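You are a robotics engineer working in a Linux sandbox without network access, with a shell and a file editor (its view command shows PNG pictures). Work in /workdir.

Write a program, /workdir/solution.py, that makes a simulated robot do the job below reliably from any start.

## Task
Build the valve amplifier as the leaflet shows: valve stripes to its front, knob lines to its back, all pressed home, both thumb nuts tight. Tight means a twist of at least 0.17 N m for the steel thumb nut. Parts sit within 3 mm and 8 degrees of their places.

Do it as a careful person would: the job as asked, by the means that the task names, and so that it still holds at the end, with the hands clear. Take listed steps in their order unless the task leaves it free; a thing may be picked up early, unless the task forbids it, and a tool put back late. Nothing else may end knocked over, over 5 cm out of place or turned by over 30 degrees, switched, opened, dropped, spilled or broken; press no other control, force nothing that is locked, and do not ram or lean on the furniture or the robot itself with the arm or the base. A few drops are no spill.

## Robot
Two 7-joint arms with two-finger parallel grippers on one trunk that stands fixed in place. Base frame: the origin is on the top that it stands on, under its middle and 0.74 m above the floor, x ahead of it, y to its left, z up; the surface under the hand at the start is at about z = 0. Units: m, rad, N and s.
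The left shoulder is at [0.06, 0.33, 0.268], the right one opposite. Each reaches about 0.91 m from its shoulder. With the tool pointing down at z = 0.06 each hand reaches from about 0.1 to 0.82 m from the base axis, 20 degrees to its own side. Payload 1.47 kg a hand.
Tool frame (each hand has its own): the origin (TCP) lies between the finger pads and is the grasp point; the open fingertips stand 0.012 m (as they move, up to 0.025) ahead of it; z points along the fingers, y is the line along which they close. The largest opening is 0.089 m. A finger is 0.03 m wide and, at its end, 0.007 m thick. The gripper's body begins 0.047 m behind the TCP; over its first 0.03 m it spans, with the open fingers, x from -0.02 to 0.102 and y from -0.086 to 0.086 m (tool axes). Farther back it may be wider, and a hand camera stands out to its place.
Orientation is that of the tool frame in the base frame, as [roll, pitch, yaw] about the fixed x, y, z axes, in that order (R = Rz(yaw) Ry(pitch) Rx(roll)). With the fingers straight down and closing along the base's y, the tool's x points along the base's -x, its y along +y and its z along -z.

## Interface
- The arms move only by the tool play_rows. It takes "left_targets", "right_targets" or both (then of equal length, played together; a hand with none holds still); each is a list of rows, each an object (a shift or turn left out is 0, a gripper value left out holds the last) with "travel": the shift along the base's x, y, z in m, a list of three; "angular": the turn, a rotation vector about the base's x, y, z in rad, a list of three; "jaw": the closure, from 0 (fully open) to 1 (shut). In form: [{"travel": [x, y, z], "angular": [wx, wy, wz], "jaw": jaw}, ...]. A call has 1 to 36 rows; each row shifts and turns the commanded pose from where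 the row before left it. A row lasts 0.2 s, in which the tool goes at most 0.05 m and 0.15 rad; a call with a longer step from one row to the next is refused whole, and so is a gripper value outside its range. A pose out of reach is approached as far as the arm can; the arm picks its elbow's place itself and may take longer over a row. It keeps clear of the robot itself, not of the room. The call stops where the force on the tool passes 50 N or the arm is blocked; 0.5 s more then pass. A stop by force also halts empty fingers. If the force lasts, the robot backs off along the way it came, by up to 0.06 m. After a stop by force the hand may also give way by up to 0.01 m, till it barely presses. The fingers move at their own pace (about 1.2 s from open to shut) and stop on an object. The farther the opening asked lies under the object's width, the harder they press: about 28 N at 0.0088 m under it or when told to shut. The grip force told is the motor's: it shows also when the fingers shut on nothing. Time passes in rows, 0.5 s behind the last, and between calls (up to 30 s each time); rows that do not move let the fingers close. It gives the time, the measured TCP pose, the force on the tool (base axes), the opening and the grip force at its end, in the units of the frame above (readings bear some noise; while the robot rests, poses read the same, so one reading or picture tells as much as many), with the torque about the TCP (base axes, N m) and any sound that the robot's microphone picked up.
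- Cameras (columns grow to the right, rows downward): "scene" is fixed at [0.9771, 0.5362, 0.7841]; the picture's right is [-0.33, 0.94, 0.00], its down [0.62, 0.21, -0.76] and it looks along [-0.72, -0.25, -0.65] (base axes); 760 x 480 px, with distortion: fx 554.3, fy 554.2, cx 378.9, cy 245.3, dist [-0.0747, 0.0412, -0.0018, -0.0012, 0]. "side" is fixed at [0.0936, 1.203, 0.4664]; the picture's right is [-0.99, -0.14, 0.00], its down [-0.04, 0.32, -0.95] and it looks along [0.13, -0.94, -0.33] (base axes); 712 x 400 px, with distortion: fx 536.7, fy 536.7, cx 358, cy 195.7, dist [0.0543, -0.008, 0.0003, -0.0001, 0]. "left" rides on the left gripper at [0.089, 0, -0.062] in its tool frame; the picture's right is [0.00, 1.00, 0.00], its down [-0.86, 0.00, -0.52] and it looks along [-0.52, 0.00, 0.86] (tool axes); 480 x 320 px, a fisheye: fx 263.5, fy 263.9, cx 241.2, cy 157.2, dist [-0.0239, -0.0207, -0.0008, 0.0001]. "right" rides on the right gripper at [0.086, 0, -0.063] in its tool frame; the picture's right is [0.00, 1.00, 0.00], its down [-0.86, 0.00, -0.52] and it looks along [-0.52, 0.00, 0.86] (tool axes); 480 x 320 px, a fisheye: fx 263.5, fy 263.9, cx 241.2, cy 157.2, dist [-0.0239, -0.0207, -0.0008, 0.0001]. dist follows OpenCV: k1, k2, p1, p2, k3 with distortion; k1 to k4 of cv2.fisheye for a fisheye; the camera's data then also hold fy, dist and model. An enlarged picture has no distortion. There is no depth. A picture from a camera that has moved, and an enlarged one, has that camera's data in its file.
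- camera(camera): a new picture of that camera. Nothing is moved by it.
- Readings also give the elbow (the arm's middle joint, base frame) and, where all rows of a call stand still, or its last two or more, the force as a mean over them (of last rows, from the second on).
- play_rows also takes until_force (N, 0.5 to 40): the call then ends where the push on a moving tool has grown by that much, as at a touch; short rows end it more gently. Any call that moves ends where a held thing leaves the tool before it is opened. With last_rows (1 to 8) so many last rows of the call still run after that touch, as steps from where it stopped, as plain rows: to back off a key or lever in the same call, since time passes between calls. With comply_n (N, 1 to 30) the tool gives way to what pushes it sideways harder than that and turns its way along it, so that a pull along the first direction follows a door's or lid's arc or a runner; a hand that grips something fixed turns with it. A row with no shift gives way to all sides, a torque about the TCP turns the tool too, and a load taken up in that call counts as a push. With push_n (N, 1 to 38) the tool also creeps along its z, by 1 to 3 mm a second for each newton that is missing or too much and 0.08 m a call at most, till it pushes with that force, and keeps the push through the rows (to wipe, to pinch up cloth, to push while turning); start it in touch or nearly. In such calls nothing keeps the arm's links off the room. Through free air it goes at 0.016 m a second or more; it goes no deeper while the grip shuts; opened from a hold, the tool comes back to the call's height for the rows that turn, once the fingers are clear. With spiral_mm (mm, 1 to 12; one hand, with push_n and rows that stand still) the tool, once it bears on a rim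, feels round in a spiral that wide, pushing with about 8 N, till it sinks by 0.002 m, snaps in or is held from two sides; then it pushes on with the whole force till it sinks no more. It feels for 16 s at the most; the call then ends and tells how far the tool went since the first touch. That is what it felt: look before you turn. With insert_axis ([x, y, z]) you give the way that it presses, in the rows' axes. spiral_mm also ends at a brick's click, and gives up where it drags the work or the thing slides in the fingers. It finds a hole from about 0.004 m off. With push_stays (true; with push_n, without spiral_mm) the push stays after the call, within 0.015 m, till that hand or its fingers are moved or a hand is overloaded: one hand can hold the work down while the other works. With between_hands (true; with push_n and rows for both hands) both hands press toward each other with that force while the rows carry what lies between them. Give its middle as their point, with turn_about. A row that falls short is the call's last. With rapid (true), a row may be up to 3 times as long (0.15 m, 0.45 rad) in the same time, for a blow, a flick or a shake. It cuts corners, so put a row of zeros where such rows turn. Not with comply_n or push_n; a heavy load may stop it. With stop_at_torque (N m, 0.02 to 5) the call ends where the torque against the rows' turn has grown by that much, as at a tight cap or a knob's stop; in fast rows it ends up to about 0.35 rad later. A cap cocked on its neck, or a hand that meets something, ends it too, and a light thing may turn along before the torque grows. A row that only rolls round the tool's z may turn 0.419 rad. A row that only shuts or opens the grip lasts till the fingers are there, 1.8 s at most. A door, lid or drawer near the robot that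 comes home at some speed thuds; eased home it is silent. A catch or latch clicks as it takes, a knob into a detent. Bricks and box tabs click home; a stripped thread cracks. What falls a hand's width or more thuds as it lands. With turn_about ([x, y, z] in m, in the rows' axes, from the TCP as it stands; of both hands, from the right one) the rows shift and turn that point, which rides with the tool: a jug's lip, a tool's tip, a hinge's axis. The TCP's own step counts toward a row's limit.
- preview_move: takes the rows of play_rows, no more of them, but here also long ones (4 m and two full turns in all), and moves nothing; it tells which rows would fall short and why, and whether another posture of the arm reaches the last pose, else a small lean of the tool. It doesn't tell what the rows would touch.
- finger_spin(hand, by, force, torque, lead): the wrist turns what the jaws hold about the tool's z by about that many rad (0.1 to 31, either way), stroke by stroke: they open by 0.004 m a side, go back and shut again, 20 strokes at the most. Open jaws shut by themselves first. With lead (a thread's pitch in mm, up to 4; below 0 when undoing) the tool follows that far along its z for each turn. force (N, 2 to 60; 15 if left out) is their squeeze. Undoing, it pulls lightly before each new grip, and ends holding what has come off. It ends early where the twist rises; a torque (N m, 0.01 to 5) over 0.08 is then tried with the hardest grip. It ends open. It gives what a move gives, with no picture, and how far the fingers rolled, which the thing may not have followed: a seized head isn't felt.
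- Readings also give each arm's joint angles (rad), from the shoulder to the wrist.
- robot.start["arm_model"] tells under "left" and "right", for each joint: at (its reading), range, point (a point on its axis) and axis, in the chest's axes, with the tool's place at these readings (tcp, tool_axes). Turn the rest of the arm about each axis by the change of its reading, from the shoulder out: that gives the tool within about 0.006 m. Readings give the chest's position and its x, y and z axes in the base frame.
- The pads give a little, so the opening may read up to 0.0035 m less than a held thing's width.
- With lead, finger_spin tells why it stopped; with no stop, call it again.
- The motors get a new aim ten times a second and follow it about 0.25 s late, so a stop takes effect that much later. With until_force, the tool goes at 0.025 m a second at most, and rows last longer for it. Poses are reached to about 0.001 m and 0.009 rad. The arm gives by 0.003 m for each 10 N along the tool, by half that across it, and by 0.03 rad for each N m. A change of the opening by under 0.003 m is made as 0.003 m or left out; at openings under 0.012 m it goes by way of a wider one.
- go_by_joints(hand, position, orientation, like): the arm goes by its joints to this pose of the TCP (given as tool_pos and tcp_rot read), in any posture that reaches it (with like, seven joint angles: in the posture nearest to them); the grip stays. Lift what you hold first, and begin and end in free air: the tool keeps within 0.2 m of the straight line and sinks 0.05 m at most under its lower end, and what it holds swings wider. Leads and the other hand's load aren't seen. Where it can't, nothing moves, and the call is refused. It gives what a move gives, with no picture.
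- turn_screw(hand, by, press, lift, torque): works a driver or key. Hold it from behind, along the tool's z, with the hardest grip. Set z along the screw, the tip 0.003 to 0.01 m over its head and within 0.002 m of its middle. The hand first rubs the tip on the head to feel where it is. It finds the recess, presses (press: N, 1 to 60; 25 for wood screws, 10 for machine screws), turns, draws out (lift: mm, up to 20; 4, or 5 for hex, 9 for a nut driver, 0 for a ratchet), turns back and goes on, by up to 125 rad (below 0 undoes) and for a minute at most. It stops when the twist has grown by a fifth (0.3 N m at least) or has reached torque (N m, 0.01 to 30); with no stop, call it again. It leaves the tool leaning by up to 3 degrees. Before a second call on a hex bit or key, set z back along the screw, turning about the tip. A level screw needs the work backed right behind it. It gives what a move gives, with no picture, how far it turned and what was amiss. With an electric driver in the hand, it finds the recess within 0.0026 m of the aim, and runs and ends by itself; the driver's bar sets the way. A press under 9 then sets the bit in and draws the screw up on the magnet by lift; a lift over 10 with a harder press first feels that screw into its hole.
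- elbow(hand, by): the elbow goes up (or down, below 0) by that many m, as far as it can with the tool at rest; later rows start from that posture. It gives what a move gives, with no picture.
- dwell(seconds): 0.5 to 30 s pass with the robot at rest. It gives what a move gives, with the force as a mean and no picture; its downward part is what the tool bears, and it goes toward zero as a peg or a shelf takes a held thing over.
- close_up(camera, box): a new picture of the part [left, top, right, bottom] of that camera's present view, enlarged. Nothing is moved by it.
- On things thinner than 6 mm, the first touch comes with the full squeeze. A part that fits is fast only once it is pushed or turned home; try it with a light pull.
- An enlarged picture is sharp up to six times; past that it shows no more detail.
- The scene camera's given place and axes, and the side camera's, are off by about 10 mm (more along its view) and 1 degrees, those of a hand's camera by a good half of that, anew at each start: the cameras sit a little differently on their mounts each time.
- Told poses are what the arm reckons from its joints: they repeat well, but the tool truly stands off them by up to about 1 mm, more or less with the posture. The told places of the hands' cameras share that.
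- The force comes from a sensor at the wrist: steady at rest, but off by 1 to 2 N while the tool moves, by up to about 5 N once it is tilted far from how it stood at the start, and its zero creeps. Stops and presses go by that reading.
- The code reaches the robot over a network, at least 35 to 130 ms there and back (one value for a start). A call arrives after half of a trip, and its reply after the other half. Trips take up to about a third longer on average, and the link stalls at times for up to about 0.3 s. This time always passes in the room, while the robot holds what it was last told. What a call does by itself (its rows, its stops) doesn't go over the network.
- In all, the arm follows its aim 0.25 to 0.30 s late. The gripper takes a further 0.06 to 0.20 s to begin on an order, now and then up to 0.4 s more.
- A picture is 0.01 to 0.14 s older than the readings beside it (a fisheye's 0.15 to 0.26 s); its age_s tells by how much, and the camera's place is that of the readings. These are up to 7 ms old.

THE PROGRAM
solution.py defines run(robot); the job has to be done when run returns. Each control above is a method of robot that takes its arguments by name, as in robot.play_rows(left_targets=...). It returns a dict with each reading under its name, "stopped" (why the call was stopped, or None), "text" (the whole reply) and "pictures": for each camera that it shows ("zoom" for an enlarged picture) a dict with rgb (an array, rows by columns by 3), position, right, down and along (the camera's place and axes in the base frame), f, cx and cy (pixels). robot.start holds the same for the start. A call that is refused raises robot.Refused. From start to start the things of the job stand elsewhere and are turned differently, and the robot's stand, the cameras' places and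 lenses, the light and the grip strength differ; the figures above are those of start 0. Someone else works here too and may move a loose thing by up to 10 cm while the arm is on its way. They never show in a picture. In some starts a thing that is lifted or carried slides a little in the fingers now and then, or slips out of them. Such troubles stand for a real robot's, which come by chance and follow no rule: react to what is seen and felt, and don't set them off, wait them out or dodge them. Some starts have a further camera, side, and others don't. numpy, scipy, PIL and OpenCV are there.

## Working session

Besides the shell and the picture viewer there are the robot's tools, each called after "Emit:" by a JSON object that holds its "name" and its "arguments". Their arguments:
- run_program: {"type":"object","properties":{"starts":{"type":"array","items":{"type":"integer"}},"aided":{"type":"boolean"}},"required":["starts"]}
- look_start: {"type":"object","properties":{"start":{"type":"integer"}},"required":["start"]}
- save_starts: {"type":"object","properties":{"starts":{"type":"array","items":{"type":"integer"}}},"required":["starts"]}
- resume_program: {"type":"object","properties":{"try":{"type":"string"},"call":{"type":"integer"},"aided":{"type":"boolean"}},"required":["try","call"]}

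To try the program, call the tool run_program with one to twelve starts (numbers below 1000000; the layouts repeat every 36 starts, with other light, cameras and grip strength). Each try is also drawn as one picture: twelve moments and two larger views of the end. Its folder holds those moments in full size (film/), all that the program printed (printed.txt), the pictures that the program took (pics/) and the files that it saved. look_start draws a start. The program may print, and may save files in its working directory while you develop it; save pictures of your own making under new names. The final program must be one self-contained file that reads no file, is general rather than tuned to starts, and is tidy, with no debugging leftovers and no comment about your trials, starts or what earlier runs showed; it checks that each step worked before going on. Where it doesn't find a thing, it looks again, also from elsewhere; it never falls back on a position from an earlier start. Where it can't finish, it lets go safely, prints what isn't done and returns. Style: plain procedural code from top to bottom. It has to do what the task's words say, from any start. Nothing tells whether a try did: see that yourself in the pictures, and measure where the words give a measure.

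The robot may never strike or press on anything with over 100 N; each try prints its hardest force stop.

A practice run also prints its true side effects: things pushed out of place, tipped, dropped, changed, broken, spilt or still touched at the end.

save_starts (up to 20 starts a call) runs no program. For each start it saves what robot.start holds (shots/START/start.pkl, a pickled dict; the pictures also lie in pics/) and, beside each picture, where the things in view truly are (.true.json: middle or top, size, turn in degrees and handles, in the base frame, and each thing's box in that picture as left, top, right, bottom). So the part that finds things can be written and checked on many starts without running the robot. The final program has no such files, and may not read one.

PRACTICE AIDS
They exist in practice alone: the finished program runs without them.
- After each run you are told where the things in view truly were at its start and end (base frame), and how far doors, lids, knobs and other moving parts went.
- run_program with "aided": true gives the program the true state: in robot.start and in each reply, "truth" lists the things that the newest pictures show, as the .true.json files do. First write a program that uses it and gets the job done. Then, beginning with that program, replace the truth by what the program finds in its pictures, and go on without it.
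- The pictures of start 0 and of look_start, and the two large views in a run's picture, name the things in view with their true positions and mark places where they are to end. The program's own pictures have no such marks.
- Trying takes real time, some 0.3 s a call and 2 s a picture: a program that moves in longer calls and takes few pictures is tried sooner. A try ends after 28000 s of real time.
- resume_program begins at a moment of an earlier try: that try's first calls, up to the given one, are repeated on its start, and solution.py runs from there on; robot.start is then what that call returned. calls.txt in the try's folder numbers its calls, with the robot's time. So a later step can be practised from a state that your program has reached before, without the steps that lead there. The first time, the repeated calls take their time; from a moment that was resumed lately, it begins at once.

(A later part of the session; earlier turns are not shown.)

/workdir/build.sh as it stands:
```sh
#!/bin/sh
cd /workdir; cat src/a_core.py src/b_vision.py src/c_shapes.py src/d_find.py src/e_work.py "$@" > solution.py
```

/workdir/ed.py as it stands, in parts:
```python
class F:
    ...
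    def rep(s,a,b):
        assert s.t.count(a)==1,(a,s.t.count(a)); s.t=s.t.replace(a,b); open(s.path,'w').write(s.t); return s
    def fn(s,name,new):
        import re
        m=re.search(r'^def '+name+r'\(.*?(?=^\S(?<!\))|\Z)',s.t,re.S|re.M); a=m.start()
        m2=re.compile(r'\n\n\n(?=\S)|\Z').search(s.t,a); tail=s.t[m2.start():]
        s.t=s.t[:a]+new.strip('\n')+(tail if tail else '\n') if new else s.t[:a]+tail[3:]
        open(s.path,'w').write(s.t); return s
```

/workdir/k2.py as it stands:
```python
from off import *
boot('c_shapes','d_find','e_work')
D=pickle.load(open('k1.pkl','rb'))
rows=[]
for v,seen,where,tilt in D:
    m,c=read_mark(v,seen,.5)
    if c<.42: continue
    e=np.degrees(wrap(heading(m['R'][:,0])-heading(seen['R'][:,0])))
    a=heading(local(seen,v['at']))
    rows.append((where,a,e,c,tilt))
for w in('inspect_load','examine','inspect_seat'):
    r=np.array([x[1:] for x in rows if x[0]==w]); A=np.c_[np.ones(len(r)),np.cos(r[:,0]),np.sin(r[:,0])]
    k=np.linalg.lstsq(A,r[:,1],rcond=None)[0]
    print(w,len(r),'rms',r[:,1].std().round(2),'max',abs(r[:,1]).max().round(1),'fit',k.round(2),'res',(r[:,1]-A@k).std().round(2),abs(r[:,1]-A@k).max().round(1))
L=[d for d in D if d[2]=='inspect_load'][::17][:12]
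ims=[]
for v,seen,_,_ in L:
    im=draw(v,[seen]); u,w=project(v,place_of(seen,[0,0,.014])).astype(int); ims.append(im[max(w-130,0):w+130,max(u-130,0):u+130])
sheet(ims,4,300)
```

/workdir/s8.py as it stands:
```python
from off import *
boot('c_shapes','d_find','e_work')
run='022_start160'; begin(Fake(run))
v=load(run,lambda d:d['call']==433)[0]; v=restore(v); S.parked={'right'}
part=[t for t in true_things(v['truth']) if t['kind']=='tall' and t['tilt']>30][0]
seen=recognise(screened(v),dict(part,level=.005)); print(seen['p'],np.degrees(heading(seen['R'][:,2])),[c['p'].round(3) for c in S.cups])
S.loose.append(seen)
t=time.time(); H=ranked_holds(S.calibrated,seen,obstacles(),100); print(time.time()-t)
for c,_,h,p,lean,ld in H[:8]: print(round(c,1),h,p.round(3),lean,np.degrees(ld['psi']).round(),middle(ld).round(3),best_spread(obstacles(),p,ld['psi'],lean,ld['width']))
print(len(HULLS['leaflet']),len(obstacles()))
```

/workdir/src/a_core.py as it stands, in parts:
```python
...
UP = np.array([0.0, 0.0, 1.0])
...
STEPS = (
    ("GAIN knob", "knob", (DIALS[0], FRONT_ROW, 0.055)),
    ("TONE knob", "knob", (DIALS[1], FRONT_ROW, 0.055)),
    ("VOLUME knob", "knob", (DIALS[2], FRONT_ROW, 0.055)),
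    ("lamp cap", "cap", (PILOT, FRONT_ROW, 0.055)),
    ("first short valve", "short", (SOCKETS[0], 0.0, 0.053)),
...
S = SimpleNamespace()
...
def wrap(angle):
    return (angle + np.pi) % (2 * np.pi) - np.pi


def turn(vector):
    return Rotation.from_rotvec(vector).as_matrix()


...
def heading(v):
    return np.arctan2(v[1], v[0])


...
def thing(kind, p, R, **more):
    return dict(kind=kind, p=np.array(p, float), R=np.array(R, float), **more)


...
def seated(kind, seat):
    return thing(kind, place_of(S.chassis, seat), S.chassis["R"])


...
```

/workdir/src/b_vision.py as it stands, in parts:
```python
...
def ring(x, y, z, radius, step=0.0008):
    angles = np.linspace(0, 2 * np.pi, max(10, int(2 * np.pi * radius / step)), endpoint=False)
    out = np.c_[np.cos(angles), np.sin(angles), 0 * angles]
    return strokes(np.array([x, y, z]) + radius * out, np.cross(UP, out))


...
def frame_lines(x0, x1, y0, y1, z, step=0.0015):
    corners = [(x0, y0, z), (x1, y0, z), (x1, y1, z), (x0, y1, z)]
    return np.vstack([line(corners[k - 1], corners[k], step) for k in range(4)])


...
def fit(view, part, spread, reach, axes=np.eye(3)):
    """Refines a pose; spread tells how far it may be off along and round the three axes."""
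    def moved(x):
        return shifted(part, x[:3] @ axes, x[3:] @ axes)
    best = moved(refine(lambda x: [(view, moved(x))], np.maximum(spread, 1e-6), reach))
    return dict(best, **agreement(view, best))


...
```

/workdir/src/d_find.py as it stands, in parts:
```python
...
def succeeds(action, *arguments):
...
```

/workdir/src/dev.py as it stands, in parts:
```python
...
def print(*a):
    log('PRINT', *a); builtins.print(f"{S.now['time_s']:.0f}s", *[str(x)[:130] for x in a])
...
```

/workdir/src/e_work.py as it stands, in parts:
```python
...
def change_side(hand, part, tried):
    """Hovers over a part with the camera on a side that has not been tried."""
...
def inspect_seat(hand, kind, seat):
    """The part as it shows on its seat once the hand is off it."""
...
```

View /workdir/v/a.png

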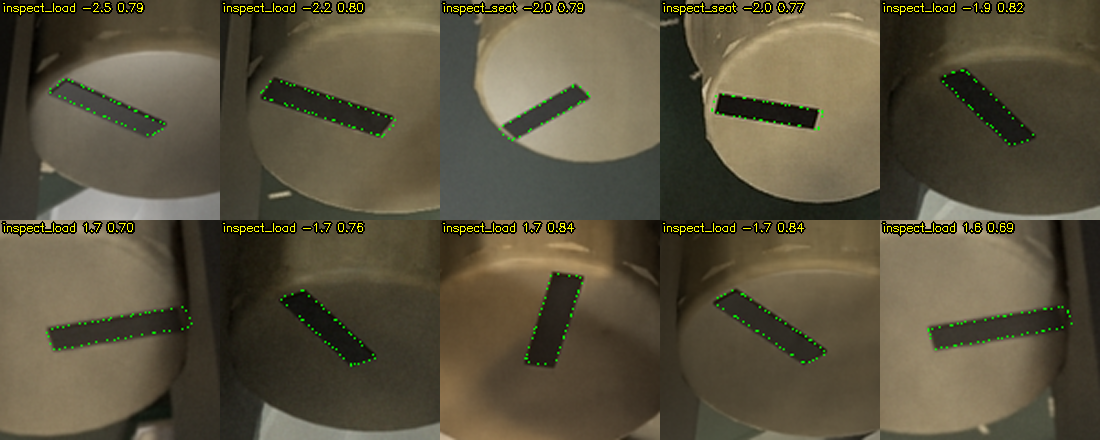

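```bash
cd /workdir && cat ed.py; cp -r src old/src_023pre; python - <<'EOF'
from ed import F
F('c_shapes').rep('''             cup=np.vstack([ring(0, 0, 0.012, 0.011), ring(0, 0, 0.012, 0.0145)]))''',
'''             cup=np.vstack([ring(0, 0, 0.012, 0.011), ring(0, 0, 0.012, 0.0145)]),
             pointer=frame_lines(-0.0013, 0.0013, 0, 0.0102, 0.0184, 0.0002))''').rep('''    angle = turns[best] + np.radians(weight @ near / weight.sum())
    return dict(part, R=part["R"] @ turn(UP * angle)), contrast[best]''',
'''    R = part["R"] @ turn(UP * (turns[best] + np.radians(weight @ near / weight.sum())))
    if part["kind"] == "knob":
        pointer = fit(view, thing("pointer", part["p"], R), [0.001, 0.001, 0, 0, 0, 0.1], 0.0004, R.T)
        R = pointer["R"] if pointer["score"] > 0.5 else R
    return dict(part, R=R), contrast[best]''')
F('a_core').rep('''    if gap < 0.001:
        return 100.0
    cost = 300 * max(0, 0.008 - gap)
''','''    if gap < -0.001:
        return 100.0
    cost = 300 * max(0, 0.008 - gap) + 25 * (gap < 0.001)
''')
F('e_work').fn('correct_mark','''def check_mark(hand, kind, seat):
    """Looks whether the line or stripe of a part that is home points the right way."""
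    tried = []
    for _ in range(3):
        seen = inspect_seat(hand, kind, seat)
        if seen.get("marked"):
            if abs(wrap(heading(seen["R"][:, 0]) - heading(S.chassis["R"][:, 0]))) > np.radians(8):
                S.faults.append(f"the mark on a {kind} is askew")
            return
        change_side(hand, seated(kind, seat), tried)
    print(f"The mark on the {kind} does not show.")
''').rep('succeeds(correct_mark,','succeeds(check_mark,').rep('''    undone = [name for name, _, _ in STEPS[len(S.fitted):]]
''','''    undone = S.faults + [name for name, _, _ in STEPS[len(S.fitted):]]
''')
F('a_core').rep('S.loose, S.fitted, S.vacated, S.cups, S.barren = [], [], [], [], []','S.loose, S.fitted, S.vacated, S.cups, S.barren, S.faults = [], [], [], [], [], []')
EOF
python k2.py; python s8.py; cat mock.py
```

```text
class F:
    def __init__(s,name): s.path='/workdir/src/'+name+'.py'; s.t=open(s.path).read()
    def rep(s,a,b):
        assert s.t.count(a)==1,(a,s.t.count(a)); s.t=s.t.replace(a,b); open(s.path,'w').write(s.t); return s
    def fn(s,name,new):
        import re
        m=re.search(r'^def '+name+r'\(.*?(?=^\S(?<!\))|\Z)',s.t,re.S|re.M); a=m.start()
        m2=re.compile(r'\n\n\n(?=\S)|\Z').search(s.t,a); tail=s.t[m2.start():]
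        s.t=s.t[:a]+new.strip('\n')+(tail if tail else '\n') if new else s.t[:a]+tail[3:]
        open(s.path,'w').write(s.t); return s
inspect_load 180 rms 0.61 max 2.3 fit [-0.07 -0.53 -0.07] res 0.53 1.8
examine 67 rms 0.61 max 1.6 fit [0.12 0.12 0.08] res 0.6 1.6
inspect_seat 70 rms 0.66 max 2.2 fit [-0.47 -0.21  0.87] res 0.48 1.3
[0.26556135 0.54523491 0.0232674 ] -142.12073083425915 [array([0.215, 0.455, 0.01 ]), array([0.361, 0.499, 0.01 ]), array([0.216, 0.545, 0.009]), array([0.291, 0.545, 0.01 ])]
3.486970901489258
58.4 left [0.215 0.506 0.037] -0.34 38.0 [ 0.022 -0.     0.007] 0.0373
58.6 left [0.21  0.502 0.037] -0.34 38.0 [0.029 0.    0.005] 0.0373
58.7 left [0.216 0.507 0.038] -0.48 38.0 [0.022 0.    0.005] 0.0373
59.0 left [0.217 0.508 0.038] -0.6 38.0 [ 0.022 -0.     0.003] 0.0373
59.0 left [0.211 0.503 0.038] -0.48 38.0 [0.028 0.    0.002] 0.0373
59.2 left [0.212 0.503 0.038] -0.6 38.0 [ 0.028  0.    -0.001] 0.0373
61.4 left [0.214 0.505 0.035] -0.15 38.0 [ 0.022 -0.     0.009] 0.0373
62.4 left [0.208 0.501 0.035] -0.15 38.0 [0.029 0.    0.008] 0.0373
5046 23221
"""kinematic mock with truth perception: exercises the flow's logic and the planners"""
from off import *
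import json
boot('c_shapes','d_find','e_work')
def layout(s):
    T={}
    for f in glob.glob(f'shots/{s}/pics/*.true.json'):
        d=json.load(open(f)); d=d if isinstance(d,list) else d.get('things') or d.get('truth')
        for t in true_things(d): T[t['kind'],tuple(t['p'].round(2))]=t
    return list(T.values())
class Mock(Fake):
    def __init__(s): s.start=start(RUNS[0]); s.now=dict(s.start); s.t=0
    def put(s,h,p,R):
        s.now=dict(s.now,text='heard: snap' if s.snap else '',stopped=s.stop); s.now[h+'_tool_pos']=list(p); s.now[h+'_tcp_rot']=Rotation.from_matrix(R).as_euler('xyz')
        psi=heading(R[:,1])+np.pi/2; lean=np.arctan2(R[:,2]@compass(psi),-R[2,2]); q,ok=posture(h,p,psi,lean); s.now[h+'_joint angles']=list(q)

        return s.now
    def go_by_joints(s,hand,position,orientation,like): s.snap=s.stop=None; s.t+=4; return s.put(hand,np.array(position),Rotation.from_euler('xyz',orientation).as_matrix())
    def finger_spin(s,**k): return dict(stopped='torque',text='')
    def play_rows(s,**k):
        h='left' if 'left_targets' in k else 'right'; p,R=S.aim[h]; s.snap='push_n' in k; s.stop=None; rows=k[h+'_targets']; s.t+=.5+.2*len(rows); assert 1<=len(rows)<=36; json.dumps(k)
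        for r in rows:
            assert np.linalg.norm(r.get('travel',0))<=.05 and np.linalg.norm(r.get('angular',0))<=.15
            p,R=p+r.get('travel',0.),turn(r.get('angular',np.zeros(3)))@R
            if 'jaw' in r: s.now[h+'_gripper_width']=(1-r['jaw'])*OPEN if r['jaw']<1 else s.w if s.kind else 0
        if 'until_force' in k and S.held[h]: p=p+UP*(.008 if s.caller()=='lower_onto' else .006); s.stop='touch'
        return s.put(h,p,R)
    def caller(s):
        import traceback; return traceback.extract_stack()[-6].name
def zoom(*a): return dict(screens=[],at=np.array([0,0,1.]))
screened=lambda v,*a:v
def examine(h,p): S.robot.kind=p['kind']
_take=take
def take(h,part,p,psi,lean,w): S.robot.w=w; return _take(h,part,p,psi,lean,w)
read_mark=lambda v,p,*a:(p,1.)
inspect_load=lambda *a:1.
recheck_chassis=lambda *a:S.chassis
aim_at_stud=lambda *a:None
track=locate=lambda v,p,*a:dict(p[0] if isinstance(p,list) else p,score=1.)
triangulated=lambda v,p:p
find_cups=lambda *a:None
def search_for(k): print('search',k)
def say(name,fmt):
    f=globals()[name]
    def w(*a):
        t=time.time(); r=f(*a); fmt(r,time.time()-t,*a); return r
    globals()[name]=w
def setup(s):
    R=Mock(); R.kind=None; begin(R); T=layout(s)
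    S.chassis=[t for t in T if t['kind']=='chassis'][0]; S.leaflet=([t for t in T if t['kind']=='leaflet']+[None])[0]; S.loose=[t for t in T if t['kind'] in PARTS]
    if s==24:
        t=[t for t in S.loose if t['tilt']>30][0]; t.update(shifted(t,0,UP*(np.radians(164)-heading(t['R'][:,2]))))
    S.cups=[thing('cup',{16:[.215,.545,.01],24:[.365,.495,.01]}[s],np.eye(3))] if s in (16,24) else []
    S.calibrated=[h for h in HANDS if apart(S.chassis['p'],S.shoulder[h])<.66]; return R
if __name__=='__main__':
  say('take',lambda r,t,h,part,p,psi,lean,w:print(f"{h[0]}:{part['kind']} {np.degrees(wrist_turn(h,p,psi)):.0f}/{lean:.2f}",end=' '))
  say('lower_onto',lambda r,t,h,seat:print(f"-> {np.degrees(wrist_turn(h,S.aim[h][0],attitude(h)[0])):.0f} c{awkwardness(h,obstacles(),S.aim[h][0],*attitude(h),opening(h)+.008):.1f} |",end=' '))
  say('choose_toppled_hold',lambda r,t,p:print(f"\n  HOLD lean {r[2]} w {r[3]['width']} mid {middle(r[3]).round(3)} stand {release_pose(r[3], np.zeros(3), 0.)[3]:.1f} {t:.1f}s",end=' '))
  say('put_down',lambda r,t,h:print(f"PUT {S.loose[-1]['p'].round(2)} {np.degrees(wrist_turn(h,S.aim[h][0],attitude(h)[0])):.0f}/{attitude(h)[1]:.2f} {t:.1f}s"))
  for s in map(int,sys.argv[1:]):
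    R=setup(s); t0=time.time(); print('==',s)
    try:
        for step in STEPS: carry_out(*step); S.fitted.append(step)
    except Setback as e: print('STOP',e)
    print('\n cpu %.0f sim %.0f'%(time.time()-t0,R.t))
```

```bash
cd /workdir && export OMP_NUM_THREADS=1 && (python mock.py 11 16 24 5 > v/m1.txt 2>&1 &) ; python mock.py 10 21 19 15 > v/m2.txt 2>&1; sleep 20; cat v/m1.txt v/m2.txt | cut -c1-420
```

```text
== 11
l:knob 28/-0.12 -> 5 c2.7 | l:knob 118/-0.24 -> 34 c2.5 | l:knob 41/-0.12 -> 21 c1.9 | l:cap -108/0.00 -> -112 c1.8 | l:short 94/0.00 -> 107 c1.3 | l:short 16/0.00 -> 100 c0.0 | l:shield -49/0.00 -> -73 c1.8 | l:shield 81/-0.24 -> 79 c2.6 | l:tall 64/0.00 -> 133 c0.0 | l:tall 64/0.00 -> 144 c0.1 | l:fat 105/0.00 -> 143 c0.1 | l:guard 64/0.00 -> 113 c0.0 | l:nut -13/0.00 -> -14 c2.3 | l:nut 51/0.00 -> 48 c2.3 | 
 cpu 16 sim 374
== 16
l:knob -12/-0.12 -> -41 c2.3 | l:knob 87/-0.12 -> -4 c2.1 | l:knob 149/-0.12 -> 13 c1.8 | l:cap 41/0.00 -> 41 c1.8 | l:short 96/0.00 -> 101 c1.3 | l:short 47/0.00 -> 124 c0.0 | l:shield -74/0.00 -> -79 c1.8 | l:shield -63/0.00 -> -66 c1.8 | l:tall 65/0.00 -> 127 c0.0 | 
  HOLD lean -0.6 w 0.0293 mid [0.02  0.    0.004] stand 0.0 5.0s 
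  HOLD lean -0.6 w 0.0293 mid [0.02  0.    0.004] stand 0.0 5.1s l:tall 25/-0.60 PUT [0.36 0.5  0.01] 103/0.99 0.4s
l:tall -20/0.00 -> -92 c0.0 | l:fat 106/0.00 -> 137 c0.0 | l:guard 63/0.00 -> 107 c0.0 | l:nut -14/0.00 -> -18 c2.3 | l:nut 43/0.00 -> 43 c2.3 | 
 cpu 22 sim 419
== 24
l:knob 26/-0.12 -> 16 c2.3 | l:knob 86/-0.12 -> 13 c1.9 | l:knob -89/0.00 -> 27 c1.5 | l:cap 40/0.00 -> 41 c1.8 | l:short 96/0.00 -> 114 c1.3 | l:short 17/0.00 -> 107 c0.0 | l:shield -110/0.00 -> -106 c1.8 | l:shield -90/0.00 -> -93 c1.8 | l:tall 66/0.00 -> 138 c0.0 | 
  HOLD lean 0.0 w 0.0293 mid [-0.027 -0.     0.01 ] stand 139.5 3.0s 
  HOLD lean 0.0 w 0.0293 mid [-0.027 -0.     0.01 ] stand 139.5 3.0s l:tall -36/0.00 PUT [ 0.34 -0.03  0.02] 53/0.00 1.3s

  HOLD lean -0.48 w 0.0293 mid [-0.011 -0.     0.022] stand 0.0 5.5s 
  HOLD lean -0.6 w 0.0293 mid [0.009 0.    0.012] stand 0.0 5.7s l:tall -124/-0.60 PUT [0.36 0.49 0.01] -91/0.99 0.4s
l:tall 142/0.00 -> -92 c0.9 | l:fat 106/0.00 -> 145 c0.1 | l:guard 62/0.00 -> 118 c0.0 | l:nut -15/0.00 -> -6 c2.3 | l:nut -128/0.00 -> -130 c2.3 | 
 cpu 30 sim 449
== 5
r:knob -89/0.00 -> -92 c1.4 | r:knob 56/0.00 -> -7 c1.4 | r:knob 98/0.00 -> 119 c1.4 | r:cap 133/0.00 -> 131 c1.8 | l:short -25/0.00 -> -21 c0.2 | l:short -145/0.00 -> -58 c0.0 | l:shield -53/0.00 -> -51 c1.8 | 
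  HOLD lean -0.48 w 0.0384 mid [-0.008 -0.     0.017] stand 0.0 5.5s 
  HOLD lean -0.48 w 0.0384 mid [-0.008 -0.     0.017] stand 0.0 5.4s l:shield 120/-0.48 PUT [0.46 0.13 0.  ] -119/1.09 0.8s
l:shield -128/0.00 -> -58 c1.8 | l:tall -114/0.00 -> -45 c0.0 | l:tall -103/0.00 -> -52 c0.0 | l:fat -53/0.00 -> -40 c1.0 | r:guard 16/0.00 -> 55 c0.0 | r:nut -46/0.00 -> -49 c2.3 | r:nut -18/0.00 -> -13 c2.3 | 
 cpu 20 sim 414
== 10
l:knob -29/0.00 -> -35 c1.9 | l:knob 80/0.00 -> 10 c1.5 | l:knob -108/0.00 -> -57 c1.4 | l:cap -55/0.00 -> -54 c1.8 | l:short 104/0.00 -> 114 c1.3 | l:short 22/0.00 -> 106 c0.0 | l:shield -104/0.00 -> -106 c1.8 | 
  HOLD lean -0.6 w 0.066 mid [ 0.   -0.    0.01] stand 106.3 2.8s 
  HOLD lean -0.6 w 0.066 mid [ 0.   -0.    0.01] stand 106.3 2.6s l:shield -2/-0.60 PUT [ 0.37 -0.06  0.03] 80/-0.60 0.9s

  HOLD lean -0.34 w 0.0384 mid [-0.009  0.     0.014] stand 0.0 4.3s 
  HOLD lean -0.34 w 0.0384 mid [-0.009  0.     0.014] stand 0.0 4.3s l:shield -9/-0.34 PUT [ 0.35 -0.09  0.01] -106/1.23 0.5s
l:shield -105/0.00 -> -104 c1.8 | l:tall 69/0.00 -> 136 c0.0 | l:tall 74/0.00 -> 145 c0.1 | l:fat 111/0.00 -> 142 c0.0 | l:guard 58/0.00 -> 116 c0.0 | l:nut -9/0.00 -> -5 c2.3 | l:nut 46/0.00 -> 47 c2.3 | 
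 cpu 24 sim 441
== 21
l:knob 26/-0.12 -> 6 c1.8 | l:knob 96/0.00 -> 12 c2.0 | l:knob 49/0.00 -> 26 c1.5 | l:cap 40/0.00 -> 42 c1.8 | l:short 96/0.00 -> 107 c1.3 | l:short 17/0.00 -> 99 c0.0 | 
  HOLD lean -0.48 w 0.0384 mid [ 0.001 -0.     0.012] stand 0.0 4.2s 
  HOLD lean -0.48 w 0.0384 mid [ 0.001 -0.     0.012] stand 0.0 4.4s l:shield 44/-0.48 PUT [ 0.3  -0.09  0.01] -89/1.09 0.5s
l:shield -88/0.00 -> -83 c1.8 | 
  HOLD lean -0.34 w 0.0384 mid [-0.009  0.     0.014] stand 0.0 5.1s 
  HOLD lean -0.34 w 0.0384 mid [-0.009  0.     0.014] stand 0.0 5.2s l:shield -1/-0.34 PUT [ 0.3  -0.09  0.01] -90/1.23 0.6s
l:shield -89/0.00 -> -91 c1.8 | l:tall 65/0.00 -> 130 c0.0 | l:tall 76/0.00 -> 150 c0.4 | l:fat 106/0.00 -> 138 c0.0 | l:guard -118/0.00 -> -70 c0.0 | l:nut -15/0.00 -> -12 c2.3 | l:nut 39/0.00 -> 44 c2.3 | 
 cpu 32 sim 440
== 19
l:knob 26/-0.12 -> 8 c2.6 | l:knob 86/-0.12 -> 7 c2.3 | l:knob 153/-0.12 -> -26 c1.9 | l:cap -120/0.00 -> -121 c1.8 | l:short 96/0.00 -> 109 c1.3 | l:short -8/0.00 -> -107 c0.0 | l:shield -110/0.00 -> -111 c1.8 | l:shield -95/0.00 -> -97 c1.8 | l:tall 65/0.00 -> 135 c0.0 | l:tall 66/0.00 -> 145 c0.1 | l:fat 106/0.00 -> 143 c0.1 | l:guard 62/0.00 -> 115 c0.0 | l:nut -15/0.00 -> -12 c2.3 | l:nut 47/0.00 -> 49 c2.3 | 
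 cpu 11 sim 376
== 15
r:knob 20/0.00 -> 5 c1.4 | r:knob -129/0.00 -> -42 c1.4 | r:knob 3/0.00 -> -39 c1.4 | r:cap -28/0.00 -> -31 c1.8 | l:short -24/0.00 -> -45 c0.2 | l:short -143/0.00 -> -79 c0.0 | l:shield -53/0.00 -> -55 c1.8 | l:shield -30/0.00 -> -29 c1.8 | l:tall -112/0.00 -> -64 c0.0 | l:tall -100/0.00 -> -70 c0.0 | l:fat -81/0.00 -> -87 c2.4 | r:guard 15/0.00 -> 39 c0.0 | r:nut 123/0.00 -> 119 c2.3 | r:nut -39/0.00 -> -35 c2.3 | 
 cpu 10 sim 376
```

```bash
cd /workdir && ./build.sh src/dev.py && python -m py_compile solution.py
```

```text
(no output)
```

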